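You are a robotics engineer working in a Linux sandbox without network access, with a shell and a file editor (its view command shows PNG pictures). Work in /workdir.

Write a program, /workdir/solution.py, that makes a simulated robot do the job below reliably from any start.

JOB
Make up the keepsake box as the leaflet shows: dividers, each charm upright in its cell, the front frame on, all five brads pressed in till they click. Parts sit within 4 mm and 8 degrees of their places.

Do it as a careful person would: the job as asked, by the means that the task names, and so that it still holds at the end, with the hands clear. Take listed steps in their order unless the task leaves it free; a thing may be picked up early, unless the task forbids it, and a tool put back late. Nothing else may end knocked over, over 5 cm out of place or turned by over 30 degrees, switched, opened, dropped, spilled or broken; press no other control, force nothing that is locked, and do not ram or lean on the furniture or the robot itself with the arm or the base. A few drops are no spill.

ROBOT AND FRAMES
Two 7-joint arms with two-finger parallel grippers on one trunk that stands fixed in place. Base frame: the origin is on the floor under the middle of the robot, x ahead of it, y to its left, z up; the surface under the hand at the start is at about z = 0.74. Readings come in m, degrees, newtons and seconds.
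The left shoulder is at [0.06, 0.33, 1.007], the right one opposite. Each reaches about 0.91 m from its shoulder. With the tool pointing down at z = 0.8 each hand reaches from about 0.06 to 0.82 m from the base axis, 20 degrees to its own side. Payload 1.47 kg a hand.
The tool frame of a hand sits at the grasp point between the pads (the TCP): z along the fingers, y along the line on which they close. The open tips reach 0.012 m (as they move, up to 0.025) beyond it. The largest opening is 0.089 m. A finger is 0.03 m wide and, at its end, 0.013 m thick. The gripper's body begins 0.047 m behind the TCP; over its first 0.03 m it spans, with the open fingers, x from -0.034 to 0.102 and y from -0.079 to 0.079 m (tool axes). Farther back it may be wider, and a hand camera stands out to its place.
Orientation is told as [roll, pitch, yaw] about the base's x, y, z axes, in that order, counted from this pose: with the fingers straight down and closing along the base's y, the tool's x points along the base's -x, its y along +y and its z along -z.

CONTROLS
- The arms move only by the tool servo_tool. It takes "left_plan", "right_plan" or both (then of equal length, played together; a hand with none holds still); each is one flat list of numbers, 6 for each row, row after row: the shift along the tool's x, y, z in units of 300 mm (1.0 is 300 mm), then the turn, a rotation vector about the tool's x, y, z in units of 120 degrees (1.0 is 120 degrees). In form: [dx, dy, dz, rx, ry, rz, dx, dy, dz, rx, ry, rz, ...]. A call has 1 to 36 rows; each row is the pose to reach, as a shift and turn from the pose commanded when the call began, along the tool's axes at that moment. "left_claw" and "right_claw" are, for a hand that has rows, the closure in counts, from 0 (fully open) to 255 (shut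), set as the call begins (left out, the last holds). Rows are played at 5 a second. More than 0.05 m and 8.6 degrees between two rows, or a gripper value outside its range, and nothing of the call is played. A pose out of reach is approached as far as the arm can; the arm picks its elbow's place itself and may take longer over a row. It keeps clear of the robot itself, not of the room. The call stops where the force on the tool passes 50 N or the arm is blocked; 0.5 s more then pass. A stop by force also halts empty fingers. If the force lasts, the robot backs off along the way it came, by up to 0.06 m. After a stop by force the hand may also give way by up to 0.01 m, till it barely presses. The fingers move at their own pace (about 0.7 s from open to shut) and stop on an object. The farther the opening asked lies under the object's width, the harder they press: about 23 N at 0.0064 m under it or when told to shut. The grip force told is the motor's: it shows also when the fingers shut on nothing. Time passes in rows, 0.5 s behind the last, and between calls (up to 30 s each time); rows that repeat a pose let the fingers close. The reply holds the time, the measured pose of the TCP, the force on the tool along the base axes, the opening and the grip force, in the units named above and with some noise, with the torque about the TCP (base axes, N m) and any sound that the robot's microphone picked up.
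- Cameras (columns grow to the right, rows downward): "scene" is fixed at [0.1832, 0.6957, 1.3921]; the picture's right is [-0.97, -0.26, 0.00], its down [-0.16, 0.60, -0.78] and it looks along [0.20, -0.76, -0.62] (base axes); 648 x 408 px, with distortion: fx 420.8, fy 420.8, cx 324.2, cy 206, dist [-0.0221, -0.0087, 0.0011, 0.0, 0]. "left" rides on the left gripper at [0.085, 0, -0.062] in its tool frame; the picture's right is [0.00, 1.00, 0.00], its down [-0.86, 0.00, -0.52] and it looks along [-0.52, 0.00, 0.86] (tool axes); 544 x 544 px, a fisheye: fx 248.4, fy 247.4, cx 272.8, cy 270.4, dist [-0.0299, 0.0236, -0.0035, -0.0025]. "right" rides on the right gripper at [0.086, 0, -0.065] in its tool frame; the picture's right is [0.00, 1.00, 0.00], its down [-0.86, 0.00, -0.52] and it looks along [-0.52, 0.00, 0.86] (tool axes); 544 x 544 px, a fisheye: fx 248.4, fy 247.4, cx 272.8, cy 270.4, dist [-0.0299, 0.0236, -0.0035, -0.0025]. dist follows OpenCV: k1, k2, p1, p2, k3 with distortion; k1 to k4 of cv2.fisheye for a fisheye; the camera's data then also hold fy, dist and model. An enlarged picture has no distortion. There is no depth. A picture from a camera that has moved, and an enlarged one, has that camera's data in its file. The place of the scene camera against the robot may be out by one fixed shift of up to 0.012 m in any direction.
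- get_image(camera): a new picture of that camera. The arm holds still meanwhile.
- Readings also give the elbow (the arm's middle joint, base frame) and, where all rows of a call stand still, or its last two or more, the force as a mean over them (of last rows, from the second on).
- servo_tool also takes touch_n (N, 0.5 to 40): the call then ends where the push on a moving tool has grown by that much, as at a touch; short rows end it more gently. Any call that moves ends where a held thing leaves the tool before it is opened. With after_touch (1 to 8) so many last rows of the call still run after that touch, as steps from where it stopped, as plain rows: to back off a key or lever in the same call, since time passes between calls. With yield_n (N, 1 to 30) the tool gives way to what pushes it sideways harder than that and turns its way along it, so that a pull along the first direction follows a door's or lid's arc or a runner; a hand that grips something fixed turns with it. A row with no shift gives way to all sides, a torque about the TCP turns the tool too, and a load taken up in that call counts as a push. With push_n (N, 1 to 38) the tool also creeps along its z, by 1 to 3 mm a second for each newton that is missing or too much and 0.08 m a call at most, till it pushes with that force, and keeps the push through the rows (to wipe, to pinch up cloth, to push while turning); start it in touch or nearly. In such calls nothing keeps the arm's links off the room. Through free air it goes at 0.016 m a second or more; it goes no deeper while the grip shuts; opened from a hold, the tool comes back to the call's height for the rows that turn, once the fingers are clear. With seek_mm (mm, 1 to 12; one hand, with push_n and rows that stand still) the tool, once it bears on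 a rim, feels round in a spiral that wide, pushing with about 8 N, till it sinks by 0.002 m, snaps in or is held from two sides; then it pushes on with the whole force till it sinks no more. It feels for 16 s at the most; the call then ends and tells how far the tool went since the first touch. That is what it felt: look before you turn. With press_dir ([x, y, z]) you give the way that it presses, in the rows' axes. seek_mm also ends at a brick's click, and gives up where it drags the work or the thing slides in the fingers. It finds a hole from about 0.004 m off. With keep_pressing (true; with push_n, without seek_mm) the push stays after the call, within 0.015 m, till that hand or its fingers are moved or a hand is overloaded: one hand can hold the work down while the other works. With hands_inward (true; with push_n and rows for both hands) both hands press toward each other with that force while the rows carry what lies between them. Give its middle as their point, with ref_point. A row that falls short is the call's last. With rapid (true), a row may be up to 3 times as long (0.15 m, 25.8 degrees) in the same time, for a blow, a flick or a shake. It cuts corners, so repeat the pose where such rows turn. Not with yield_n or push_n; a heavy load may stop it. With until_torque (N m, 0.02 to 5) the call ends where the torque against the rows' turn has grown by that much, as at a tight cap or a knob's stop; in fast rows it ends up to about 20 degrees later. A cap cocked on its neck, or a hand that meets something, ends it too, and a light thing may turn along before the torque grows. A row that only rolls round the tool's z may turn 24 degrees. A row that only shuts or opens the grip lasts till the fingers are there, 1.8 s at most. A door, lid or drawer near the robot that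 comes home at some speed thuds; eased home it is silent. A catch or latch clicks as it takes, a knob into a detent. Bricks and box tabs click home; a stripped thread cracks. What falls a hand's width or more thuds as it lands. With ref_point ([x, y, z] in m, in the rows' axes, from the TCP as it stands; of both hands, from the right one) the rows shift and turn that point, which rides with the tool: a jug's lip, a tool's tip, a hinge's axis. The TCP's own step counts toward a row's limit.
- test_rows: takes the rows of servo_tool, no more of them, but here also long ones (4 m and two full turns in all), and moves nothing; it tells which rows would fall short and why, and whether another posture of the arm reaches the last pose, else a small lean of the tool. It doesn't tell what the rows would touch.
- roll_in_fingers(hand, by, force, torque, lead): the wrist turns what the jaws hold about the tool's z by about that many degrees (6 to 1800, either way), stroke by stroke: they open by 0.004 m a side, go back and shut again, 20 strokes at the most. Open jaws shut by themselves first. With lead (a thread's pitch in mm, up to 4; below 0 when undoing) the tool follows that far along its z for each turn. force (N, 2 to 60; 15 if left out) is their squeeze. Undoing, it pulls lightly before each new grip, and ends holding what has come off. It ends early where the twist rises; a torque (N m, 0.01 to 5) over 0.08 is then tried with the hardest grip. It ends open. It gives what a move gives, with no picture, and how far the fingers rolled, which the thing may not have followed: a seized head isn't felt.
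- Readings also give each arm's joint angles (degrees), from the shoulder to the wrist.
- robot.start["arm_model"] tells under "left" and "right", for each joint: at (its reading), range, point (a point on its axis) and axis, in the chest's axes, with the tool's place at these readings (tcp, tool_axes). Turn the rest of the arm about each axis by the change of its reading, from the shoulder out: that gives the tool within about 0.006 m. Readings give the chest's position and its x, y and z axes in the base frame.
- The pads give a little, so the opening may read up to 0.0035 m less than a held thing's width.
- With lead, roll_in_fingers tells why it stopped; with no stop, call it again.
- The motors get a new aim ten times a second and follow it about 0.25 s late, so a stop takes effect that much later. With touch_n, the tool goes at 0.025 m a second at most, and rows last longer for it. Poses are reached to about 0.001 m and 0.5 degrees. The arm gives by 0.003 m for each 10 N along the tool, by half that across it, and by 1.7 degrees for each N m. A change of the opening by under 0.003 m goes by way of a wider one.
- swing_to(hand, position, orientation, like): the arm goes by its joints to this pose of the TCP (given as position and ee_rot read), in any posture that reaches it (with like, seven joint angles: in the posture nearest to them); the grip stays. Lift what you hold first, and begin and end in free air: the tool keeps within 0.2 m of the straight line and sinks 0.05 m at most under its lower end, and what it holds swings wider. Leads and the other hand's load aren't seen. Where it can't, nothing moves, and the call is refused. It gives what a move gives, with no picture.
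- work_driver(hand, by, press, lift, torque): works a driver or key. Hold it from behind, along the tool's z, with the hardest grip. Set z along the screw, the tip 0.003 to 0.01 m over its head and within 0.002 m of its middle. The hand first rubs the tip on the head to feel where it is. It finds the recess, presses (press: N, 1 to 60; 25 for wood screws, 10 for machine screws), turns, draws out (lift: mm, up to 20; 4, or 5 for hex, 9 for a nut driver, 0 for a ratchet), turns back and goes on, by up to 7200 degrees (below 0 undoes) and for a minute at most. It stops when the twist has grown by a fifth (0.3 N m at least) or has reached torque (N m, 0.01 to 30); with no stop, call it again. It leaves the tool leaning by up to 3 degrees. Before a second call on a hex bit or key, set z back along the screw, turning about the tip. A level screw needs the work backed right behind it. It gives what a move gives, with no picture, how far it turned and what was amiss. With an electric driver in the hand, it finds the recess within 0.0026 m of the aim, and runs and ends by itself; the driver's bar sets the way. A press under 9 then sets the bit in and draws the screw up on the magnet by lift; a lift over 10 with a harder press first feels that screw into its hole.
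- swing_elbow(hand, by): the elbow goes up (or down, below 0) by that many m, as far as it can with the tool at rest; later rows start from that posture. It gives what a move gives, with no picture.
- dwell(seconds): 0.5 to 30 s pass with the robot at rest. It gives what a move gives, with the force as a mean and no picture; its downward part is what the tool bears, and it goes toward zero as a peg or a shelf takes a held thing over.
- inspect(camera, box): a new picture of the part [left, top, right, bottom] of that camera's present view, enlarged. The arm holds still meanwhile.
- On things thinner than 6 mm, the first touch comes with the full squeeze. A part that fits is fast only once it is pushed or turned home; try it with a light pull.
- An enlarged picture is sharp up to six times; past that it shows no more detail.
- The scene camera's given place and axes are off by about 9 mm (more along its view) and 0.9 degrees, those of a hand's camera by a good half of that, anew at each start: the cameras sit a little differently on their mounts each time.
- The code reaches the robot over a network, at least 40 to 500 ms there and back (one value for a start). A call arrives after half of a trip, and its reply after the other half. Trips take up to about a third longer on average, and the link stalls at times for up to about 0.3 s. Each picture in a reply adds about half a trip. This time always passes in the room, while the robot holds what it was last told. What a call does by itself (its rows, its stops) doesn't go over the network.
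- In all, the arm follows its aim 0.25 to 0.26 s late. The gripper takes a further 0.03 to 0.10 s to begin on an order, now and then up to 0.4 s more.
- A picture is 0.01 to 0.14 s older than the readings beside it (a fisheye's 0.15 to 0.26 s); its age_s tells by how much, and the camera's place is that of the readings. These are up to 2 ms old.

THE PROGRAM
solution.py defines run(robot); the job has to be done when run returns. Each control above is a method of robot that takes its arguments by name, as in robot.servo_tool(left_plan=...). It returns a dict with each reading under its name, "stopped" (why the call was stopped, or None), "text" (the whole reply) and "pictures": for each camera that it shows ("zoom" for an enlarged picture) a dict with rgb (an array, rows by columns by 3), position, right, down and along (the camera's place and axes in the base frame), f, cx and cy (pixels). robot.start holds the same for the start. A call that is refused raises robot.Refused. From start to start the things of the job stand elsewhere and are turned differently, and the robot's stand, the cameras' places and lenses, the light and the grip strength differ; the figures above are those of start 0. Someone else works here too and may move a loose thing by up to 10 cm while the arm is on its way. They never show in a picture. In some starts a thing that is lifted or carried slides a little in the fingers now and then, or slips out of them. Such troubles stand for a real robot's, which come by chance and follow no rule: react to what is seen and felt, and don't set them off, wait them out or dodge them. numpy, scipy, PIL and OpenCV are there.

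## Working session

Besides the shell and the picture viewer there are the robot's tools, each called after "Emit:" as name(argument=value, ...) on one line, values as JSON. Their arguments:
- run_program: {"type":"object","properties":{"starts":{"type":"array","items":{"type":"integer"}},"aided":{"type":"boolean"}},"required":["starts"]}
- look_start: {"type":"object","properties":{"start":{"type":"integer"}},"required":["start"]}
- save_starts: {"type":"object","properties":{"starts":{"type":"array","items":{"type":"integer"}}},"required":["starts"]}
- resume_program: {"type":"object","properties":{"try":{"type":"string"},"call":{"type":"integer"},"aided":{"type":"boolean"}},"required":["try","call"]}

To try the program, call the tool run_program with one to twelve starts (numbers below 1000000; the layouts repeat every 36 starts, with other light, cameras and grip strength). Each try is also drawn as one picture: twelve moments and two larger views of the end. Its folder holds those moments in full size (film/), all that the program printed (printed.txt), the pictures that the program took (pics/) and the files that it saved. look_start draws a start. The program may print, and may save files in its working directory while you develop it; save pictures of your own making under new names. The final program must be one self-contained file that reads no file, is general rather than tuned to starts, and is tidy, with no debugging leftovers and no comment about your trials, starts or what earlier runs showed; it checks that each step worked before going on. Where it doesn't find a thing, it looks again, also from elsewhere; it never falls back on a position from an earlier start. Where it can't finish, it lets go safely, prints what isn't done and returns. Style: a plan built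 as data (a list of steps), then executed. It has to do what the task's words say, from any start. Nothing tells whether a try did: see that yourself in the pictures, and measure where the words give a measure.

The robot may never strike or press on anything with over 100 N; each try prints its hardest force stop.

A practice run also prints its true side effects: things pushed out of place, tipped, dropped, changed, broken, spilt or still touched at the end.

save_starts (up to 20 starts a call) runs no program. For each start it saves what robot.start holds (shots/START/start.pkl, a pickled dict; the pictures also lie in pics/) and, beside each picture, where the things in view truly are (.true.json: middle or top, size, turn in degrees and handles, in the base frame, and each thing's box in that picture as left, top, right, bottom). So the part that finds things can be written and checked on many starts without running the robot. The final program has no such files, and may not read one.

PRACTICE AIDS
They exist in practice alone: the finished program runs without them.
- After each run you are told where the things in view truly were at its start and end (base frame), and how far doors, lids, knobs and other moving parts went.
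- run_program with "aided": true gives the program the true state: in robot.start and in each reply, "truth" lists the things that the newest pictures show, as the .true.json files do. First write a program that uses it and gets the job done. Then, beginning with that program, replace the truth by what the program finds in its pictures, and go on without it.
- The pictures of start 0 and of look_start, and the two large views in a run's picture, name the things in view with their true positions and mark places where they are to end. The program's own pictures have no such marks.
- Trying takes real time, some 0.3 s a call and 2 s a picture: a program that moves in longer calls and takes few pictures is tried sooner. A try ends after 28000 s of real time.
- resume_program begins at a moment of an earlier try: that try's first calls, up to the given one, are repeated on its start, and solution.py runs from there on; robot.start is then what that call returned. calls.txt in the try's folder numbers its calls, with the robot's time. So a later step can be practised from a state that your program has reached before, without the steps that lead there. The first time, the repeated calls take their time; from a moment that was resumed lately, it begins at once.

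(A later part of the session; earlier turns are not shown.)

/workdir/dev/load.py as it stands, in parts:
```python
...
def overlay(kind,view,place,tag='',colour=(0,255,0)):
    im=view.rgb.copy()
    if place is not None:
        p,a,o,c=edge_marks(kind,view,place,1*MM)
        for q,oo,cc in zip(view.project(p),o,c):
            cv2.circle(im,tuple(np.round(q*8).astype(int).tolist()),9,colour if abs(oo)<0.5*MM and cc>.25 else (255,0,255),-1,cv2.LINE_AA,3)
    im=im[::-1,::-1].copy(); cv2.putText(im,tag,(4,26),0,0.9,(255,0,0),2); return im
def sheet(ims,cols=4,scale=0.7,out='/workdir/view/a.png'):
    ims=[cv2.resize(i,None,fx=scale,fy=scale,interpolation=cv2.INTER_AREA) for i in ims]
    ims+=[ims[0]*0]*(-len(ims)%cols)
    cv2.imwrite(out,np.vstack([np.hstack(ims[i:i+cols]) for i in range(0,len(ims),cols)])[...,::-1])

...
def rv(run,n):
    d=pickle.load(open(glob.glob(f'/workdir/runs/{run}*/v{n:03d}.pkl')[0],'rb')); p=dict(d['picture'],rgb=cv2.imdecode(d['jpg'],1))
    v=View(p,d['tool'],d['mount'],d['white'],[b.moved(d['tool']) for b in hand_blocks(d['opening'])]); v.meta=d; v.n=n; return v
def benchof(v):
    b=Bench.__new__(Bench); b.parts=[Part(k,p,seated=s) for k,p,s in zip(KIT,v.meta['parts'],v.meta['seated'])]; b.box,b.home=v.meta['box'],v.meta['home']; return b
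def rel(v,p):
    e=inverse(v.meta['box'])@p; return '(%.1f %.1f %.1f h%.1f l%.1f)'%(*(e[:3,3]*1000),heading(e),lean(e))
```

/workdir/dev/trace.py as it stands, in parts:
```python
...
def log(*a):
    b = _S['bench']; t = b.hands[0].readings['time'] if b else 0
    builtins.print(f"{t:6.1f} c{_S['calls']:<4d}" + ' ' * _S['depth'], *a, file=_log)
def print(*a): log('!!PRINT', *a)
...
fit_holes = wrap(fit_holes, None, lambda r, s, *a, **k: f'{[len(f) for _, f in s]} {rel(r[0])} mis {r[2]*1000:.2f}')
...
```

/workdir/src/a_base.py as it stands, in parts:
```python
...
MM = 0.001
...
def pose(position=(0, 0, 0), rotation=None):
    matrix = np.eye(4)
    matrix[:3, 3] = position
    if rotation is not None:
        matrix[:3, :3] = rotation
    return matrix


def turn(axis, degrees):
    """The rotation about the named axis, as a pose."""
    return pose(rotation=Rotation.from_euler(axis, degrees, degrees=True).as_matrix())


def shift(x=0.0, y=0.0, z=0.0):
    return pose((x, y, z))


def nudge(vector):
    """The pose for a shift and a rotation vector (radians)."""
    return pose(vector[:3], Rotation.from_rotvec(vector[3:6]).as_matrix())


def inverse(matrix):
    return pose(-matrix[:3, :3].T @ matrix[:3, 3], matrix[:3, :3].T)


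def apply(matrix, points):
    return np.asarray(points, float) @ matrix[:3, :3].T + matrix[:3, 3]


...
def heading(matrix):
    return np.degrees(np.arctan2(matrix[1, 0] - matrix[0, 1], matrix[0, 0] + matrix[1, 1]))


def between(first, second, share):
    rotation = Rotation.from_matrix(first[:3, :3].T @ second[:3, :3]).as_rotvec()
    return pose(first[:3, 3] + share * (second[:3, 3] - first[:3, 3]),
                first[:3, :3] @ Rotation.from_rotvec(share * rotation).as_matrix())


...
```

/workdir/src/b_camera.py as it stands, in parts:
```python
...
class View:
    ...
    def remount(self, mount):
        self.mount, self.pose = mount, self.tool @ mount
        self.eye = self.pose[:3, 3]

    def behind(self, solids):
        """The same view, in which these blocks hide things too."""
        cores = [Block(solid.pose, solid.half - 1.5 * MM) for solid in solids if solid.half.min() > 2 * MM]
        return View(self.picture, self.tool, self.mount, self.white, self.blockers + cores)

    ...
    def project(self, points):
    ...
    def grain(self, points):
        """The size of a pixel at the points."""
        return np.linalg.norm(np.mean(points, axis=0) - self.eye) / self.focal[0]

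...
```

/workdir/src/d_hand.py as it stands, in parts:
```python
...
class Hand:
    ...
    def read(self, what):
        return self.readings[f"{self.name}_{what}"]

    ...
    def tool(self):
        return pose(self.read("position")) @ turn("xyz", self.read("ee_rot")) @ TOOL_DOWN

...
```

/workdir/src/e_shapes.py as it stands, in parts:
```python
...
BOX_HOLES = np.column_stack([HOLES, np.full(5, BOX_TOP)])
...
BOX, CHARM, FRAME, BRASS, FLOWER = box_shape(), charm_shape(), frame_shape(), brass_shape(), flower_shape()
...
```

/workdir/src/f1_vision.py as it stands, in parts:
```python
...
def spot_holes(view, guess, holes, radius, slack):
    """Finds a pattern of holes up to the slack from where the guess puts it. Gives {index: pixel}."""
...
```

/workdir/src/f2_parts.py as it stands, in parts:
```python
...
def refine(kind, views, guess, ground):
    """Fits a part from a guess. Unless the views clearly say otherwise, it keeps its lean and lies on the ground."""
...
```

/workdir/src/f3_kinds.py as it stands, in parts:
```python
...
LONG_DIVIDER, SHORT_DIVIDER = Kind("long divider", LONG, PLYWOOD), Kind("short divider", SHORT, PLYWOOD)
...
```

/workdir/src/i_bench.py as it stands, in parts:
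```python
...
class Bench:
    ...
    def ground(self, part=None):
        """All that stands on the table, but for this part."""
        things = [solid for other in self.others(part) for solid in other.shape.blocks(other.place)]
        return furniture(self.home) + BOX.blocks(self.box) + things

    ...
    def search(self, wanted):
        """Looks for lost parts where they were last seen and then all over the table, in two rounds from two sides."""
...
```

View /workdir/view/a.png

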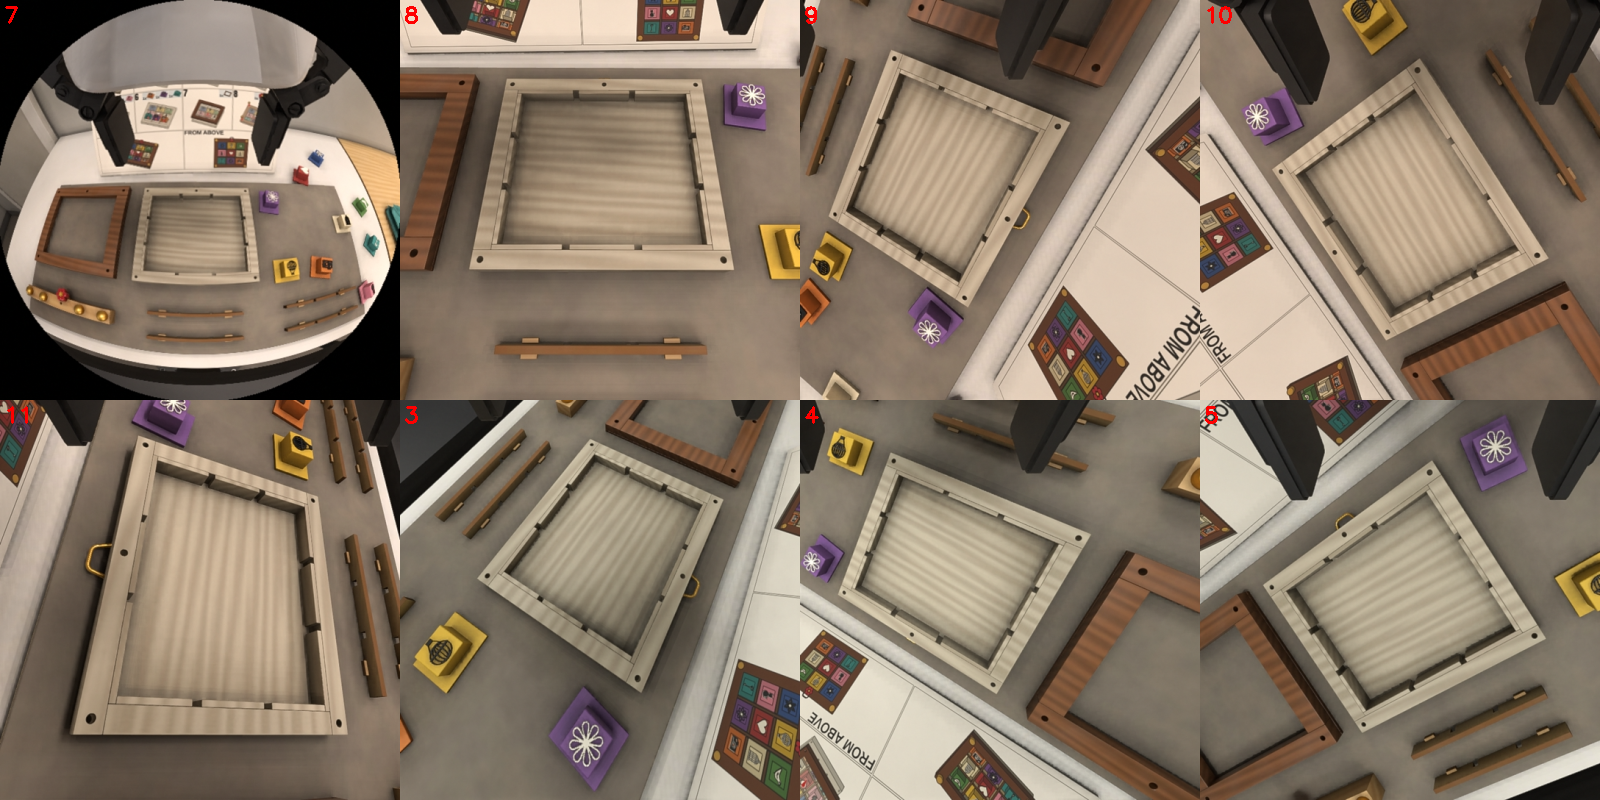

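```bash
cd /workdir; cat > dev/t_cal.py <<'E'
exec(open('/workdir/dev/load.py').read())
offs={0:(0,0),1:(.15,-.05),2:(.1,-.1),3:(.1,-.1),4:(.1,-.05),5:(.15,-.05)}
def fit2(S,guess,holes,doubt,tol=0.05,sp=0.15,sr=0.06):
    m0=S[0][0].mount; tools=[v.tool for v,_ in S]
    d=np.array([*doubt,*[0.012]*3,*[0.02]*3,*([sp*MM]*3+[np.radians(sr)]*3)*len(S)])
    def mis(c):
        x=(c*d).reshape(-1,6); pts=apply(guess@nudge(x[0]),holes); E=[]
        for (v,f),t,j in zip(S,tools,x[2:]):
            v.remount(nudge(j)@m0@nudge(x[1]))
            for i,px in f.items(): E+=list((v.project(pts[i])-px)*v.grain(pts[[i]])/(tol*MM))
        return np.array([*E,*c])
    r=least_squares(mis,np.zeros(len(d))); x=(r.x*d).reshape(-1,6)
    return guess@nudge(x[0]),m0@nudge(x[1]),r.fun[:-len(d)].std()*tol,x[2:]
for mode in ('read','cam','mean'):
  H=[];J=[];P=[]
  for s in range(6):
    run=f'015_start{s}'
    box=shift(0.438+offs[s][0],0.005+offs[s][1],0.749)
    for hand,ns in (('right',range(3,7)),('left',range(8,12))):
        vs=[rv(run,n) for n in ns]
        S=[]
        for v in vs:
            p=v.picture
            v.cam=pose(p['position'],Rotation.from_matrix(np.array([p['right'],p['down'],p['along']]).T).as_matrix())
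            v.nom=inverse(v.tool)@v.cam
            S.append((v,spot_holes(v,box,BOX_HOLES,BOX.hole_radius,0.02)))
        for v in vs:
            t=pose(v.tool[:3,3],(v.cam@inverse(vs[0].nom))[:3,:3])
            if mode=='cam': v.tool=t
            if mode=='mean': v.tool=between(v.tool,t,0.5)
            v.remount(vs[0].nom)
        b,m,mis,j=fit2(S,box,BOX_HOLES,(0.02,0.02,0.01,0.002,0.002,0.2))
        e=inverse(box)@b; H.append(heading(e)); J+=list(j); P.append(e[:3,3]*1000)
        if mode=='read': print(s,hand,'   box',(e[:3,3]*1000).round(2),'%.2f'%heading(e),'mis %.3f'%(mis))
  J=np.array(J); print(mode,'heading',np.round(H,2),np.std(H),'pos',np.std(P,axis=0),'jitter',J[:,:3].std()*1000,np.degrees(J[:,3:].std()))
E
python3 dev/t_cal.py 2>&1 | sed 's/np.float64//g' | cut -c1-250
```

```text
0 right    box [ 0.04  0.04 -0.33] -0.01 mis 0.037
0 left    box [-0.09 -0.01 -0.01] 0.06 mis 0.031
1 right    box [ 0.02 -0.02 -0.11] 0.02 mis 0.037
1 left    box [-0.18  0.2   0.25] 0.02 mis 0.042
2 right    box [ 0.11  0.45 -0.48] 0.06 mis 0.035
2 left    box [ 0.17 -0.   -0.42] 0.16 mis 0.033
3 right    box [-0.01  0.07 -0.  ] -0.02 mis 0.038
3 left    box [-0.11  0.16  0.13] -0.02 mis 0.036
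4 right    box [-0.02 -0.03 -0.12] 0.04 mis 0.053
4 left    box [ 0.19  0.18 -0.38] 0.11 mis 0.038
5 right    box [ 0.09  0.23 -0.08] -0.00 mis 0.045
5 left    box [ 0.12  0.27 -0.09] 0.06 mis 0.028
read heading [-0.01  0.06  0.02  0.02  0.06  0.16 -0.02 -0.02  0.04  0.11 -0.    0.06] 0.05318639988282493 pos [0.1112 0.1413 0.2151] jitter 0.08112096504533946 0.028340326424295587
cam heading [-0.02  0.07 -0.04 -0.05  0.06  0.13 -0.    0.    0.07  0.11 -0.04 -0.02] 0.0592517195182391 pos [0.14   0.17   0.2167] jitter 0.08056128271712892 0.023954399366772784
mean heading [-0.01  0.07 -0.01 -0.02  0.06  0.14 -0.01 -0.01  0.05  0.11 -0.02  0.02] 0.05335537964993106 pos [0.1099 0.1408 0.2146] jitter 0.07874520073718025 0.023889014918177073
```

```bash
cd /workdir; python3 - <<'E'
import re,glob
for f in sorted(glob.glob('runs/01[345]_start*/log.txt')):
    step=''
    for l in open(f):
        if '####' in l: step=l.split('####')[1].strip()
        m=re.search(r'hold (v\[.*?\]) q \[(.*?)\] moved \[(.*?)\] \[(.*?)\]',l)
        if m:
            d=[float(x) for x in m[3].split()]; r=[float(x) for x in m[4].split()]; q=[float(x) for x in m[2].split(',')]
            if (max(map(abs,d))>1.2 or max(map(abs,r))>2.5 or max(q)<0.7) and not ('015_start0' in f and 'divider' in step): print(f[5:15],step,m[1],q[0],max(q),d,r)
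E
awk '/#### far long/{f=1} f' runs/015_start4/log.txt | cut -c1-180 | head -32
```

```text
 173.2 c117  install #### far long divider
 173.2 c117   =choose_move right w 5 slant 0->0 final True goal (24.5 0.0 5.0 h0.0 l0.0) tip [0.  0.  3.5] cpu 0.1
 173.2 c117   pick long divider (-139.3 -236.1 -0.0 h-0.1 l0.0)
 180.7 c121    hoverfit v54 q 0.85 (-138.3 -235.7 0.0 h0.1 l0.1)
 184.3 c122      > r servo_tool {'touch_n': 4.0} tool (-138.8 -234.6 28.5 h89.9 l0.2) w 17.8 F [-0.3, 0.8, -0.5]  []
 188.0 c124   =pick True w 4.8 cpu 0.1
 191.3 c128   hold v[55, 56] q [0.73] moved [-0.1 -0.2  0. ] [-0.1 -0.2  0.3]
 191.3 c128    =fit_holes [3] (0.3 -0.2 0.1 h0.0 l0.0) mis 0.15 cpu 0.0
 191.3 c128   =box_in_place v56 True cpu 1.3
 191.3 c128   =release_pose tool (24.2 1.1 33.5 h90.1 l0.5) lift 0 cpu 0.0
 195.9 c130     > r servo_tool {'touch_n': 4.0} tool (22.0 0.6 56.0 h90.0 l0.5) w 4.8 F [-0.2, -0.4, 0.0]  []
 197.6 c131     > r servo_tool {'touch_n': 4.0} tool (21.0 1.5 49.7 h90.0 l0.4) w 4.8 F [0.3, 1.1, -0.6] row 5 (right hand): TOUCH []
 199.0 c132     > r servo_tool {'touch_n': 4.0} tool (21.4 1.8 49.6 h90.0 l0.4) w 4.8 F [0.6, 0.0, 1.2] row 3 (right hand): TOUCH []
 203.6 c133     > r servo_tool {'push_n': 3} tool (20.3 0.9 45.3 h90.2 l0.8) w 5.3 F [0.6, 0.4, -0.7]  []
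 205.7 c134     > r servo_tool {'touch_n': 4.0} tool (21.0 1.4 34.2 h90.3 l0.8) w 5.0 F [0.6, 0.4, -0.3]  []
 205.7 c134   let_go 
 215.1 c142   =fit long divider v[57, 58] q 0.83 (21.1 -0.1 19.2 h-156.1 l180.0) cpu 5.3
 215.1 c142  !!PRINT far long divider: the long divider does not sit right
 215.1 c142  free_hands 
 215.1 c142  install #### far long divider
 215.1 c142   =choose_move None cpu 0.1
 226.3 c148   =fit long divider v[59, 60] q 0.79 (21.3 0.1 20.4 h-106.3 l180.0) cpu 8.6
 226.3 c148  !!PRINT far long divider: there is no way to take hold of the long divider
 226.3 c148  free_hands 
 226.3 c148  install #### far long divider
 226.3 c148   =choose_move None cpu 0.1
 240.9 c154   =fit long divider v[61, 62] q 0.81 (21.2 0.5 20.1 h-50.7 l180.0) cpu 0.7
 240.9 c154  !!PRINT far long divider: there is no way to take hold of the long divider
 240.9 c154  free_hands 
 240.9 c154  install #### far long divider
 240.9 c154   =choose_move None cpu 0.1
 247.4 c160   =fit long divider v[63, 64] q 0.80 (21.2 -0.9 19.9 h114.3 l180.0) cpu 9.8Traceback (most recent call last):
  File "<stdin>", line 8, in <module>
ValueError: could not convert string to float: 'np.float64(0.65)'
```

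```bash
cd /workdir; sed -n 124,136p runs/015_start4/calls.txt | cut -c1-300; ls dev; python3 - <<'E'
import re,glob
for f in sorted(glob.glob('runs/01[5]_start*/log.txt')):
    step=''
    for l in open(f):
        if '####' in l: step=l.split('####')[1].strip()
        m=re.search(r'hold (v\[.*?\]) q \[(.*?)\] moved \[(.*?)\] \[(.*?)\]',l)
        if m:
            d=[float(x) for x in m[3].split()]; r=[float(x) for x in m[4].split()]; q=[float(x) for x in m[2].split(',')]
            if (max(map(abs,d))>1.2 or max(map(abs,r))>2.5 or max(q)<0.7) and not ('015_start0' in f and 'divider' in step): print(f[5:15],step,m[1],q[0],max(q),d,r)
E
```

```text
124 188.0 s servo_tool
125 190.4 s servo_tool
126 191.3 s servo_tool
127 191.4 s inspect
128 191.6 s get_image
129 194.1 s servo_tool
130 195.9 s servo_tool
131 197.6 s servo_tool
132 199.0 s servo_tool
133 203.6 s servo_tool
134 205.7 s servo_tool
135 207.1 s servo_tool
136 209.1 s servo_tool
build.sh
c0.npy
c0r.npy
c0z.npy
cal1.py
cal2.py
crops.pk
data1.py
ed.py
ex1.py
ex2.py
ex3.py
ex4.py
ex5.py
ex6.py
ex7.py
exh.py
icons.pk
icons12.txt
icons13.txt
icons18.txt
k1.py
lib0.py
load.py
mont.py
o1.py
o2.py
o3.py
o4.py
o5.py
o6.py
pk.py
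pv.py
recal.py
sheet.py
sheet2.py
show.py
stats.py
t_b0.py
t_big.py
t_box.py
t_brad.py
t_cal.py
t_charm.py
t_dim.py
t_icon.py
t_icon2.py
t_icon3.py
t_icon4.py
t_plan.py
t_surv.py
trace.py
015_start0 heart charm v[168] 0.6 0.9 [0.3, -0.2, 3.3] [-0.2, 2.3, 0.1]
015_start0 front frame v[194, 195] 0.65 0.65 [-0.3, -0.1, -0.2] [0.0, -0.3, -0.2]
015_start1 balloon charm v[88] 0.57 0.9 [-0.7, -0.0, 4.8] [0.0, 2.1, -0.1]
015_start1 heart charm v[113] 0.32 0.94 [-1.8, -0.1, -3.4] [0.1, 0.6, -0.2]
015_start1 flower brad v[145] 0.53 0.88 [0.7, -0.0, 3.2] [-0.0, 2.2, 0.0]
015_start2 near left brad v[167] 0.45 0.76 [-1.1, 0.0, 0.3] [0.0, -13.2, 0.0]
015_start3 front frame v[123, 124] 0.62 0.62 [-0.2, -0.1, -0.1] [0.2, -0.4, -0.0]
015_start3 front frame v[128, 129] 0.61 0.63 [-0.0, 0.0, 0.2] [-0.2, 0.0, 0.1]
015_start3 far left brad v[137] 0.64 0.78 [-2.7, 0.1, 0.5] [0.0, -12.5, 0.0]
015_start3 far left brad v[139] 0.42 0.55 [-1.5, -0.0, 3.8] [0.0, 1.6, 0.0]
015_start3 far left brad v[150] 0.37 0.48 [0.0, 0.0, 0.0] [0.0, 0.0, 0.0]
015_start3 far left brad v[152] 0.35 0.55 [-10.0, 0.0, 5.1] [0.0, -11.2, 0.0]
015_start3 far left brad v[167] 0.54 0.87 [2.0, 0.0, 1.5] [-0.0, -4.1, 0.0]
015_start3 far right brad v[171] 0.69 0.79 [-5.0, -0.0, 3.2] [0.0, -10.6, 0.0]
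015_start3 far right brad v[173] 0.49 0.58 [-4.6, 0.0, 5.0] [-0.0, 16.8, -0.0]
015_start3 far right brad v[182] 0.4 0.58 [-4.6, 0.0, 3.9] [0.0, 10.8, 0.0]
015_start3 far right brad v[189] 0.7 0.86 [0.2, 0.1, -0.7] [-0.1, 4.7, -0.1]
015_start5 front frame v[132, 133] 0.66 0.66 [0.1, -0.1, -0.0] [0.1, -0.0, -0.0]
015_start5 front frame v[137, 138] 0.66 0.66 [0.1, -0.2, -0.0] [0.2, -0.2, -0.3]
015_start5 far left brad v[146] 0.69 0.81 [-2.3, -0.0, 2.8] [0.0, -2.5, 0.0]
015_start5 far right brad v[152] 0.65 0.81 [-5.3, 0.1, 6.7] [-0.0, -1.7, -0.0]
015_start5 far right brad v[154] 0.54 0.71 [-2.3, 0.0, 0.2] [0.0, 14.9, -0.0]
015_start5 near right brad v[196] 0.7 0.87 [-2.7, 0.1, 1.1] [0.1, -11.8, 0.0]
```

```bash
cd /workdir; cat > solution.py <<'E'
import numpy as np
def run(robot):
    def go(v,n=3,**k):
        r=robot.servo_tool(left_plan=[v[0]/300,v[1]/300,v[2]/300,v[3]/120,v[4]/120,v[5]/120]*n,**k)
        return np.array([*np.array(r['left_position'])*1000,*r['left_ee_rot']]),r
    p0,r=go([0]*6); print(r['text'])
    def series(name,vs,**k):
        print(name)
        p0,_=go([0]*6)
        for v in vs:
            p,_=go(v,**k); print('  ',v,(p-p0).round(1).tolist())
    series('small y',[[0,0.3,0,0,0,0]]*8)
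    series('0.7 y',[[0,0.7,0,0,0,0]]*6)
    series('1.4 y',[[0,1.4,0,0,0,0]]*6)
    series('10.4 y',[[0,10.4,0,0,0,0]]*4)
    series('rz .2',[[0,0,0,0,0,0.2]]*6)
    series('rz 1.3',[[0,0,0,0,0,1.3]]*6)
    series('turn',[[0,0,0,0,0,7]]*4)
    series('z',[[0,0,10,0,0,0]]*5)
    series('0.7 y',[[0,0.7,0,0,0,0]]*6)
    series('tilt',[[0,0,0,3.3,0,0]]*3)
    series('z',[[0,0,10.4,0,0,0]]*5)
E
```

```text
(no output)
```

Emit:
run_program(starts=[0])

```text
start 0: the program ran to its end; ended at 86 s after 71 calls; force stops 0; side effects: none; picture: runs/016_start0/film.png
truly, at the start (base frame, m): long divider middle [0.299, -0.23, 0.756], turned -90.0 degrees; long divider middle [0.257, -0.23, 0.756], turned -90.0 degrees; short divider middle [0.299, 0.005, 0.756], turned -90.0 degrees; short divider middle [0.257, 0.005, 0.756], turned -90.0 degrees; blue snowflake mount middle [0.657, -0.338, 0.753], turned -46.0 degrees; yellow balloon mount middle [0.365, -0.155, 0.762], turned -90.0 degrees; green bird mount middle [0.496, -0.438, 0.753], turned 26.0 degrees; pink cat mount middle [0.279, -0.363, 0.76], turned 101.0 degrees; red heart mount middle [0.583, -0.25, 0.758], turned 154.0 degrees; cream birdcage mount middle [0.447, -0.326, 0.762], turned -92.0 degrees; teal key mount middle [0.385, -0.431, 0.753], turned 43.0 degrees; purple flower mount middle [0.505, -0.142, 0.762], turned 170.0 degrees; orange camera mount middle [0.359, -0.234, 0.762], turned 76.0 degrees; front frame middle [0.443, 0.248, 0.757], turned -90.0 degrees; brass brad middle [0.281, 0.34, 0.766], turned -90.0 degrees; brass brad middle [0.281, 0.293, 0.766], turned -90.0 degrees
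truly, at the end (base frame, m): long divider middle [0.299, -0.23, 0.756], turned -90.0 degrees; long divider middle [0.257, -0.23, 0.756], turned -90.0 degrees; short divider middle [0.299, 0.005, 0.756], turned -90.0 degrees; short divider middle [0.257, 0.005, 0.756], turned -90.0 degrees; blue snowflake mount middle [0.657, -0.338, 0.753], turned -46.0 degrees; yellow balloon mount middle [0.365, -0.155, 0.762], turned -90.0 degrees; green bird mount middle [0.496, -0.438, 0.753], turned 26.0 degrees; pink cat mount middle [0.279, -0.363, 0.76], turned 101.0 degrees; red heart mount middle [0.583, -0.25, 0.758], turned 154.0 degrees; cream birdcage mount middle [0.447, -0.326, 0.762], turned -92.0 degrees; teal key mount middle [0.385, -0.431, 0.753], turned 43.0 degrees; purple flower mount middle [0.505, -0.142, 0.762], turned 170.0 degrees; orange camera mount middle [0.359, -0.234, 0.762], turned 76.0 degrees; front frame middle [0.443, 0.248, 0.757], turned -90.0 degrees; brass brad middle [0.281, 0.34, 0.766], turned -90.0 degrees; brass brad middle [0.281, 0.293, 0.766], turned -90.0 degrees
1.0, 0.0, 0.0, 0.0]
   [0, 1.4, 0, 0, 0, 0] [0.0, 4.3, 0.9, 0.0, 0.0, 0.0]
   [0, 1.4, 0, 0, 0, 0] [0.4, 6.4, 0.9, 0.0, 0.0, 0.0]
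   [0, 1.4, 0, 0, 0, 0] [-0.2, 7.9, 0.2, 0.0, 0.0, 0.0]
   [0, 1.4, 0, 0, 0, 0] [0.7, 9.1, 0.3, 0.0, 0.0, 0.0]
10.4 y
   [0, 10.4, 0, 0, 0, 0] [-0.3, 10.3, -0.2, 0.0, 0.0, 0.0]
   [0, 10.4, 0, 0, 0, 0] [-0.5, 21.0, -0.2, 0.0, 0.0, 0.0]
   [0, 10.4, 0, 0, 0, 0] [-0.4, 31.3, 0.6, 0.0, 0.0, 0.0]
   [0, 10.4, 0, 0, 0, 0] [0.2, 41.7, 0.3, 0.0, 0.0, 0.0]
rz .2
   [0, 0, 0, 0, 0, 0.2] [0.0, 0.0, 0.0, 0.0, 0.0, 0.0]
   [0, 0, 0, 0, 0, 0.2] [0.0, 0.0, 0.0, 0.0, 0.0, -0.5]
   [0, 0, 0, 0, 0, 0.2] [0.0, 0.1, 0.0, 0.0, 0.0, -0.5]
   [0, 0, 0, 0, 0, 0.2] [0.0, 0.0, 0.0, 0.0, 0.0, -0.5]
   [0, 0, 0, 0, 0, 0.2] [0.0, 0.0, 0.0, 0.0, 0.0, -1.0]
   [0, 0, 0, 0, 0, 0.2] [0.0, 0.0, 0.0, 0.0, 0.0, -1.0]
rz 1.3
   [0, 0, 0, 0, 0, 1.3] [0.0, 0.0, 0.0, 0.0, 0.0, -1.4]
   [0, 0, 0, 0, 0, 1.3] [0.0, 0.0, 0.0, 0.0, 0.0, -2.9]
   [0, 0, 0, 0, 0, 1.3] [0.0, 0.0, 0.0, 0.0, 0.0, -3.9]
   [0, 0, 0, 0, 0, 1.3] [0.0, 0.1, 0.0, 0.0, 0.0, -5.3]
   [0, 0, 0, 0, 0, 1.3] [0.0, 0.1, 0.0, 0.0, 0.0, -6.8]
   [0, 0, 0, 0, 0, 1.3] [0.0, 0.1, 0.0, 0.0, 0.0, -8.1]
turn
   [0, 0, 0, 0, 0, 7] [-0.2, -0.3, 0.0, 0.0, 0.0, -6.8]
   [0, 0, 0, 0, 0, 7] [-0.5, 0.4, -0.4, 0.0, 0.0, -13.9]
   [0, 0, 0, 0, 0, 7] [-0.1, 0.1, -0.5, 0.0, 0.0, -21.1]
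   [0, 0, 0, 0, 0, 7] [-0.4, 0.0, -0.1, 0.0, 0.0, -28.0]
z
   [0, 0, 10, 0, 0, 0] [-0.4, 0.6, -9.7, 0.0, 0.0, 0.0]
   [0, 0, 10, 0, 0, 0] [-0.2, 0.8, -19.9, 0.0, 0.0, 0.0]
   [0, 0, 10, 0, 0, 0] [-0.3, -0.7, -29.6, 0.0, 0.0, 0.0]
   [0, 0, 10, 0, 0, 0] [0.1, -0.1, -40.8, 0.0, 0.0, 0.0]
   [0, 0, 10, 0, 0, 0] [0.1, 0.0, -50.8, 0.0, 0.0, 0.0]
0.7 y
   [0, 0.7, 0, 0, 0, 0] [1.0, 0.3, 0.1, 0.0, 0.0, 0.0]
   [0, 0.7, 0, 0, 0, 0] [1.0, 0.3, 0.1, 0.0, 0.0, 0.0]
   [0, 0.7, 0, 0, 0, 0] [1.4, 1.2, 0.0, 0.0, 0.0, 0.0]
   [0, 0.7, 0, 0, 0, 0] [1.4, 1.2, 0.0, 0.0, 0.0, 0.0]
   [0, 0.7, 0, 0, 0, 0] [1.1, 2.4, 0.0, 0.0, 0.0, 0.0]
   [0, 0.7, 0, 0, 0, 0] [2.3, 2.6, 0.1, 0.0, 0.0, 0.0]
tilt
   [0, 0, 0, 3.3, 0, 0] [-0.3, 1.1, -0.2, -3.2, -0.1, 0.0]
   [0, 0, 0, 3.3, 0, 0] [-0.5, 0.6, 0.2, -6.6, -0.1, -0.1]
   [0, 0, 0, 3.3, 0, 0] [0.1, 0.7, -0.1, -9.8, 0.1, 0.3]
z
   [0, 0, 10.4, 0, 0, 0] [-1.4, -1.6, -9.8, 0.0, 0.1, 0.0]
   [0, 0, 10.4, 0, 0, 0] [-2.2, -3.4, -20.2, 0.0, 0.1, 0.0]
   [0, 0, 10.4, 0, 0, 0] [-3.3, -4.6, -30.2, 0.0, 0.1, 0.0]
   [0, 0, 10.4, 0, 0, 0] [-4.6, -5.4, -40.6, 0.0, 0.1, 0.0]
   [0, 0, 10.4, 0, 0, 0] [-5.4, -6.6, -50.5, 0.0, 0.1, 0.0]
```

```bash
cd /workdir; python3 - <<'E'
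exec(open('/workdir/dev/load.py').read())
vs=[rv('015_start4',n) for n in (55,57,58,59)]
b=benchof(vs[1])
g=b.ground(b.parts[2])
ims=[]
for x in (21,24.5):
  for roll in (0,180):
    guess=b.box@shift(x*MM,0,5*MM)@(shift(z=14*MM)@turn('y',180) if roll else np.eye(4))
    f=refine(LONG_DIVIDER,[v.behind(g) for v in vs[1:3]],guess,g); print(x,roll,f.agreement,rel(vs[1],f.place))
    if x==21: ims+=[overlay(LONG_DIVIDER,v.behind(g),f.place) for v in vs[1:3]]
sheet(ims,cols=2,scale=1.2)
for v in vs[1:]:
    h=spot_holes(v,b.box,BOX_HOLES,BOX.hole_radius,0.01); print(len(h),rel(v,fit_holes([(v,h)],b.box,BOX_HOLES,(0.02,0.02,1e-4,1e-4,1e-4,0.2))[0]))
E
```

```text
21 0 0.7921239811440318 (21.2 -0.0 5.8 h0.2 l0.0)
21 180 0.8194297465556492 (21.1 -0.2 19.2 h-110.0 l180.0)
24.5 0 0.7912358239917019 (21.2 -0.0 5.8 h0.2 l0.0)
24.5 180 0.818860572832692 (21.1 -0.1 19.2 h-132.7 l180.0)
4 (-3.2 -0.0 0.1 h0.2 l0.0)
5 (-3.2 -0.0 0.1 h0.2 l0.0)
5 (-3.5 0.0 0.1 h0.2 l0.0)
```

View /workdir/view/a.png

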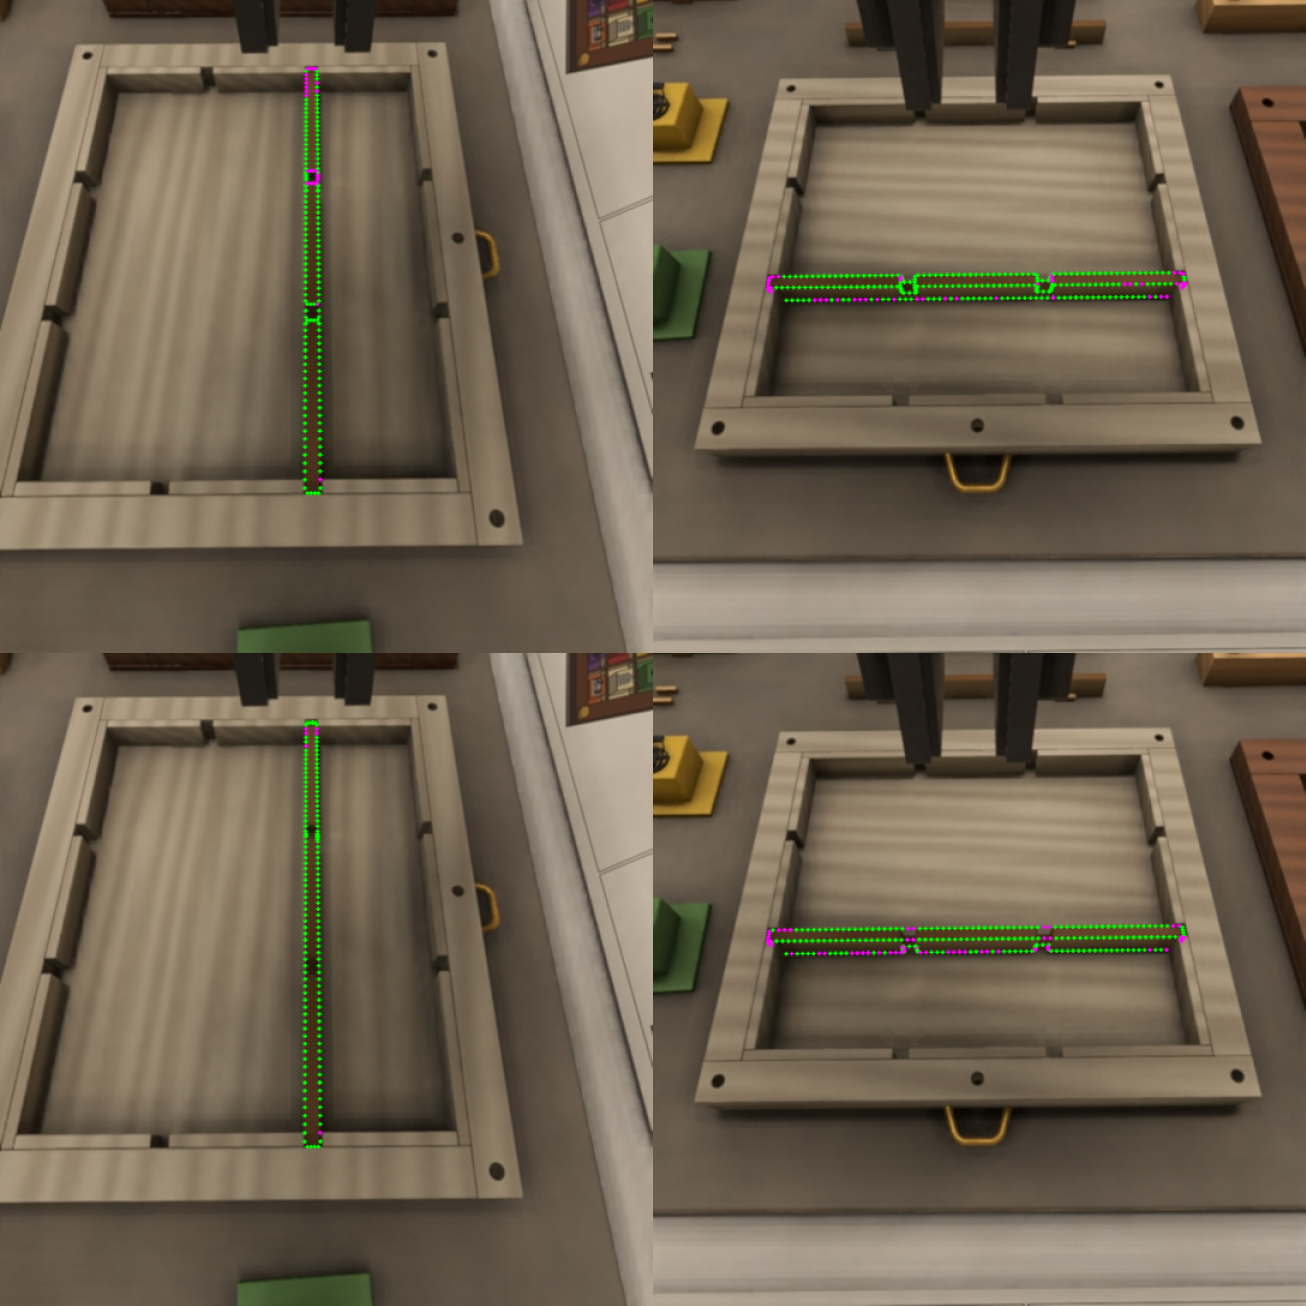

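```bash
cd /workdir; f(){ awk -v a="$2" -v b="$3" '$0~"#### "a{f=1} f{n++} f&&n<=b' runs/$1/log.txt | sed -e 's/q \[\([0-9.]*\),.*, \([0-9.]*\)\] moved/q [\1 .. ] moved/' -e 's/servo_tool //' -e 's/ cpu [0-9.]*//' -e 's/ (right hand)//; s/ (left hand)//' | cut -c1-170; }; f 015_start0 'flower brad' 22; echo; f 015_start1 'flower brad' 42; echo; f 015_start2 'flower brad' 85
```

```text
1297.4 c702  install #### flower brad
1297.4 c702   =choose_move right w 24 slant 3->5 final True goal (82.0 -0.0 33.0 h90.0 l0.0) tip [0.1307 0.     3.0057]
1297.4 c702   pick flower brad (-154.8 232.3 21.2 h46.9 l2.1)
1317.1 c706    hoverfit v198 q 0.20 (-154.7 232.3 21.2 h46.8 l2.1)
1323.3 c712    =fit flower brad v[199, 200] q 0.71 (-136.4 238.7 12.5 h8.0 l86.4)
1323.3 c712   =pick False w 35.8
1323.3 c712   =choose_move left w 24 slant 27->60 final True goal (82.0 -0.0 33.0 h-30.0 l0.0) tip [3.799  0.     8.0801]
1323.3 c712   pick flower brad (-136.4 238.7 12.5 h8.0 l86.4)
1340.9 c717    hoverfit v201 q 0.54 (-136.5 239.2 12.5 h8.0 l86.4)
1346.5 c723    =fit flower brad v[202, 203] q 0.80 (-137.1 238.8 12.0 h36.8 l88.8)
1346.5 c723   =pick False w 36.0
1346.5 c723   =choose_move None
1358.7 c729   =fit flower brad v[204, 205] q 0.77 (-137.1 238.7 11.9 h36.7 l88.8)
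1358.7 c729  !!PRINT flower brad: there is no way to take hold of the flower brad
1358.7 c729  free_hands 
1358.7 c729  install #### flower brad
1358.7 c729   =choose_move None
1372.8 c735   =fit flower brad v[206, 207] q 0.76 (-137.1 238.8 11.9 h36.5 l88.8)
1372.8 c735  !!PRINT flower brad: there is no way to take hold of the flower brad
1372.8 c735  free_hands 
1372.8 c735  install #### flower brad
1372.8 c735   =choose_move None

 875.6 c493  install #### flower brad
 875.6 c493   =choose_move right w 24 slant 3->0 final True goal (82.0 0.0 33.0 h90.0 l0.0) tip [0. 0. 3.]
 875.6 c493   pick flower brad (-160.0 240.5 21.3 h30.2 l3.1)
 881.2 c497    hoverfit v144 q 0.84 (-160.1 240.6 21.3 h30.1 l3.1)
 885.0 c498      > r {'touch_n': 4.0} tool (-158.7 240.4 48.9 h150.0 l2.9) w 35.9 F [-0.4, -0.5, 0.8]  []
 888.7 c500   =pick True w 22.6
 892.6 c504   hold v[145] q [0.53, 0.88] moved [ 0.7 -0.   3.2] [-0.   2.2  0. ]
 892.6 c504    =fit_holes [5] (-0.6 0.1 16.5 h-0.1 l0.0) mis 0.20
 892.6 c504    move_box (-0.6 0.1 -0.5 h-0.1 l0.0)
 892.6 c504   =box_in_place v146 True
 892.6 c504   =release_pose tool (82.6 0.2 64.0 h-150.1 l2.2) lift 0
 897.6 c506     > r {'touch_n': 4.0} tool (82.6 0.4 88.6 h-150.3 l2.1) w 22.6 F [-0.8, -0.1, 0.0]  []
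 901.1 c507     > r {'touch_n': 4.0} tool (83.2 0.2 64.6 h-150.3 l2.2) w 22.6 F [2.7, 1.0, 1.0]  ['heard: snap']
 901.1 c507   let_go 
 904.6 c510   homefit flower brad v147 q 0.91 (82.9 0.0 34.7 h29.7 l0.0)
 904.6 c510  install #### far left brad
 904.6 c510   =choose_move left w 18 slant 0->0 final True goal (82.0 94.0 33.0 h-150.0 l0.0) tip [0. 0. 3.]
 904.6 c510   pick brass brad (-159.7 146.5 21.8 h-0.7 l0.0)
 918.0 c515    hoverfit v148 q 0.84 (-160.3 146.4 21.8 h-0.7 l0.0)
 921.9 c516      > l {'touch_n': 4.0} tool (-160.1 146.5 49.8 h59.6 l0.2) w 31.2 F [-0.1, -0.2, -0.4]  []
 925.8 c518   =pick True w 17.8
 928.7 c519     > l {} tool (-77.7 122.3 109.0 h133.0 l0.1) w 0.0 F [-0.2, 0.1, -0.2] row 12: the held thing left the tool []
 928.7 c519  !!PRINT far left brad: the brass brad slipped out of the fingers
 928.7 c519  free_hands 
 928.7 c519  install #### far left brad
 931.0 c521   sweep left (-77.7 122.3 0.0 h-0.2 l0.0) keen False v149
 931.0 c522    cand brass brad 0.29 (-19.4 118.7 8.8 h-0.2 l0.0)
 931.0 c522   =sweep []
 935.0 c524   sweep left (-77.7 122.3 0.0 h-0.2 l0.0) keen True v150
 935.0 c525    cand brass brad 0.52 (-19.4 118.7 8.8 h-0.2 l0.0)
 935.0 c526    =fit brass brad v[151] q 0.86 (-25.0 116.1 5.5 h-165.3 l86.3)
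 935.0 c526   =sweep ['brass brad']
 943.0 c532   =fit brass brad v[152, 153] q 0.76 (-25.0 117.2 9.7 h-169.3 l81.9)
 943.0 c532   =choose_move None
 962.9 c538   =fit brass brad v[154, 155] q 0.79 (-25.1 117.0 8.7 h-168.7 l81.9)
 962.9 c538  !!PRINT far left brad: there is no way to take hold of the brass brad
 962.9 c538  free_hands 
 962.9 c538  install #### far left brad
 962.9 c538   =choose_move None
 983.2 c544   =fit brass brad v[156, 157] q 0.78 (-24.9 117.2 8.7 h-168.7 l81.9)
 983.2 c544  !!PRINT far left brad: there is no way to take hold of the brass brad
 983.2 c544  free_hands 

 768.0 c474  install #### flower brad
 768.0 c474   =choose_move right w 24 slant 0->0 final True goal (82.0 0.0 33.0 h90.0 l0.0) tip [0.  0.  1.5]
 768.0 c474   pick flower brad (-150.4 241.4 22.4 h30.1 l0.0)
 787.7 c478    hoverfit v144 q 0.79 (-150.6 240.6 22.3 h30.1 l0.0)
 791.6 c479      > r {'touch_n': 4.0} tool (-150.1 240.3 48.3 h90.3 l0.2) w 36.0 F [-0.6, -0.5, 0.0]  []
 795.3 c481   =pick True w 22.3
 798.9 c485   hold v[145] q [0.82] moved [0.1 0.  0.1] [ 0.1  0.1 -0. ]
 798.9 c485    =fit_holes [5] (0.8 0.5 16.7 h0.1 l0.0) mis 0.12
 798.9 c485    move_box (0.8 0.5 -0.3 h0.1 l0.0)
 798.9 c485   =box_in_place v146 True
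 798.9 c485   =release_pose tool (82.2 -0.1 59.0 h150.2 l0.2) lift 0
 803.6 c487     > r {'touch_n': 4.0} tool (82.8 0.5 85.1 h150.3 l0.3) w 22.3 F [-0.9, -0.4, 0.1]  []
 806.3 c488     > r {'touch_n': 4.0} tool (82.5 0.1 67.3 h150.3 l0.3) w 22.3 F [0.9, -0.1, 1.0] row 11: TOUCH []
 807.5 c489     > r {'touch_n': 4.0} tool (82.6 0.1 67.3 h150.3 l0.3) w 22.3 F [-0.1, -1.0, 1.0] row 3: TOUCH []
 811.9 c490     > r {'push_n': 3} tool (82.5 -0.3 65.1 h150.5 l0.2) w 22.3 F [-1.1, -2.3, 0.5]  []
 813.5 c491     > r {'touch_n': 4.0} tool (81.6 1.0 60.7 h150.6 l0.1) w 22.3 F [-0.6, 0.3, -0.9]  ['heard: snap']
 813.5 c491   let_go 
 816.9 c494   homefit flower brad v147 q 0.89 (81.6 0.9 35.4 h30.3 l0.0)
 816.9 c494  install #### far left brad
 816.9 c494   =choose_move right w 18 slant 0->0 final True goal (82.0 94.0 33.0 h15.0 l0.0) tip [0.  0.  1.5]
 816.9 c494   pick brass brad (-151.0 194.1 22.5 h-0.6 l0.0)
 825.4 c498    hoverfit v148 q 0.90 (-150.6 194.3 22.5 h-0.6 l0.0)
 828.9 c499      > r {'touch_n': 4.0} tool (-150.1 194.6 48.6 h-120.7 l0.2) w 29.7 F [-0.2, 0.0, 0.4]  []
 832.5 c501   =pick True w 17.5
 835.4 c505   hold v[149] q [0.76] moved [0.1 0.  0. ] [ 0.  -0.3  0. ]
 835.4 c505    =fit_holes [2] (-0.6 2.0 16.9 h0.4 l0.0) mis 0.17
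 835.4 c505    move_box (-0.6 2.0 -0.1 h0.4 l0.0)
 835.4 c505   =box_in_place v150 True
 835.4 c505   =release_pose tool (82.1 94.3 59.1 h-105.1 l0.4) lift 0
 839.8 c507     > r {'touch_n': 4.0} tool (83.1 94.6 86.4 h-105.0 l0.6) w 17.5 F [0.6, 0.0, -0.1]  []
 842.8 c508     > r {'touch_n': 4.0} tool (83.5 95.8 67.3 h-105.0 l0.6) w 17.5 F [0.2, -1.0, 0.9] row 12: TOUCH []
 844.0 c509     > r {'touch_n': 4.0} tool (83.6 95.7 67.3 h-105.0 l0.6) w 17.5 F [-0.4, -0.9, 0.8] row 3: TOUCH []
 848.4 c510     > r {'push_n': 3} tool (84.7 95.7 60.5 h-105.1 l0.2) w 17.5 F [1.3, -0.4, 3.3]  ['heard: snap']
 849.4 c511     > r {'touch_n': 4.0} tool (84.6 95.7 60.5 h-105.1 l0.2) w 17.5 F [1.9, 0.5, 2.5]  []
 849.4 c511   let_go 
 853.2 c514   homefit brass brad v151 q 0.78 (85.6 98.0 39.5 h-0.2 l0.0)
 858.9 c520   =fit brass brad v[152, 153] q 0.78 (84.2 94.8 34.1 h0.2 l0.0)
 858.9 c520  install #### far right brad
 858.9 c520   =choose_move right w 18 slant 0->0 final True goal (82.0 -94.0 33.0 h-150.0 l0.0) tip [0.  0.  1.5]
 858.9 c520   pick brass brad (-148.2 286.9 22.4 h-1.2 l0.0)
 871.9 c524    hoverfit v154 q 0.90 (-147.9 287.3 22.4 h-1.2 l0.0)
 875.4 c525      > r {'touch_n': 4.0} tool (-148.6 287.2 49.0 h-106.2 l0.1) w 30.9 F [0.7, 0.2, -0.3]  []
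 879.0 c527   =pick True w 17.6
 884.6 c531   hold v[155] q [0.72 .. ] moved [ 0.1 -0.   0. ] [ 0.  -0.3 -0. ]
 884.6 c531    =fit_holes [2] (2.5 1.3 16.9 h-0.5 l0.0) mis 0.12
 884.6 c531    move_box (2.5 1.3 -0.1 h-0.5 l0.0)
 884.6 c531   =box_in_place v156 True
 884.6 c531   =release_pose tool (81.9 -93.4 59.6 h105.0 l0.2) lift 0
 889.7 c533     > r {'touch_n': 4.0} tool (83.1 -93.2 86.0 h105.0 l0.5) w 17.6 F [0.4, -0.6, -1.1]  []
 891.6 c534     > r {'touch_n': 4.0} tool (83.0 -94.4 77.9 h105.0 l0.5) w 17.6 F [-1.4, 0.0, -0.3] row 7: TOUCH []
 894.0 c535     > r {'touch_n': 4.0} tool (82.2 -93.4 65.6 h105.0 l0.5) w 17.6 F [-0.5, 0.6, 0.5] row 9: TOUCH []
 898.4 c536     > r {'push_n': 3} tool (81.8 -93.7 61.0 h105.0 l0.7) w 17.6 F [-2.1, -0.8, 5.4]  ['heard: snap']
 899.4 c537     > r {'touch_n': 4.0} tool (81.9 -93.7 61.0 h105.0 l0.7) w 17.6 F [-3.6, -1.3, 6.8]  []
 899.4 c537   let_go 
 903.4 c540   homefit brass brad v157 q 0.83 (82.8 -96.8 39.1 h0.7 l0.0)
 909.6 c546   =fit brass brad v[158, 159] q 0.79 (81.6 -93.5 34.1 h1.4 l0.0)
 909.6 c546  install #### near left brad
 909.6 c546   =choose_move right w 18 slant 0->0 final True goal (-82.0 94.0 33.0 h0.0 l0.0) tip [0.  0.  1.5]
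 909.6 c546   pick brass brad (-152.7 331.4 22.7 h-0.3 l0.0)
 924.8 c550    hoverfit v160 q 0.90 (-152.5 332.0 22.7 h-0.3 l0.0)
 928.4 c551      > r {'touch_n': 4.0} tool (-152.1 330.9 50.2 h-105.3 l0.2) w 30.3 F [0.1, -0.1, 0.9]  []
 932.1 c553   =pick True w 17.7
 935.1 c557   hold v[161] q [0.73] moved [0.1 0.  0. ] [ 0.  -0.2 -0. ]
 935.1 c557    =fit_holes [1] (-0.7 0.4 17.0 h0.1 l0.0) mis 0.00
 935.1 c557    move_box (-0.7 0.4 -0.0 h0.1 l0.0)
 935.1 c557   =box_in_place v162 True
 935.1 c557   =release_pose tool (-82.4 92.9 60.5 h-105.1 l0.2) lift 0
 939.9 c559     > r {'touch_n': 4.0} tool (-82.8 92.9 84.5 h-104.9 l0.2) w 17.7 F [1.4, -0.5, 0.2]  []
 943.1 c560     > r {'touch_n': 4.0} tool (-82.8 93.3 62.6 h-104.9 l0.1) w 17.7 F [1.4, -0.8, -1.0] row 13: TOUCH ['heard: snap']
 944.3 c561     > r {'touch_n': 4.0} tool (-82.8 93.3 62.6 h-104.9 l0.1) w 17.7 F [-0.4, -1.3, 3.4]  []
 948.7 c562     > r {'push_n': 3} tool (-84.3 93.9 62.7 h-105.0 l0.1) w 17.7 F [-1.3, -0.2, 4.0]  []
 949.8 c563     > r {'touch_n': 4.0} tool (-84.3 93.9 62.7 h-105.0 l0.2) w 17.7 F [-1.8, -0.3, 6.6]  []
 966.6 c564     > r {'push_n': 8, 'seek_mm': 2.5} tool (-86.7 92.6 61.6 h-106.0 l0.7) w 17.7 F [2.7, -3.0, 9.1]  ['the right tool went since the first touch: [-0.0024, -0
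 967.6 c565     > r {'touch_n': 4.0} tool (-87.0 92.5 61.6 h-105.8 l0.5) w 17.7 F [0.1, 0.0, 2.1] row 2: TOUCH []
 967.6 c565   let_go 
 971.2 c568   homefit brass brad v163 q 0.80 (-85.7 95.8 39.5 h0.1 l0.0)
 977.1 c574   =fit brass brad v[164, 165] q 0.80 (-86.6 92.4 34.8 h-0.0 l0.0)
 977.1 c574  !!PRINT near left brad: the brass brad does not sit right
 977.1 c574  free_hands 
 977.1 c574  install #### near left brad
 977.1 c574   =choose_move right w 18 slant 0->0 final True goal (-82.0 94.0 33.0 h0.0 l0.0) tip [0.  0.  1.5]
 977.1 c574   pick brass brad (-86.6 92.4 34.8 h-0.0 l0.0)
 983.1 c578    hoverfit v166 q 0.79 (-86.7 92.2 34.8 h-0.0 l0.0)
 986.6 c579      > r {'touch_n': 4.0} tool (-86.2 91.2 61.2 h-150.1 l0.2) w 30.5 F [-0.2, -0.4, 1.2]  []
 990.4 c581      > r {} tool (-86.4 90.0 116.6 h-150.1 l0.2) w 17.7 F [0.5, 0.0, -0.3]  ['heard: pop']
```

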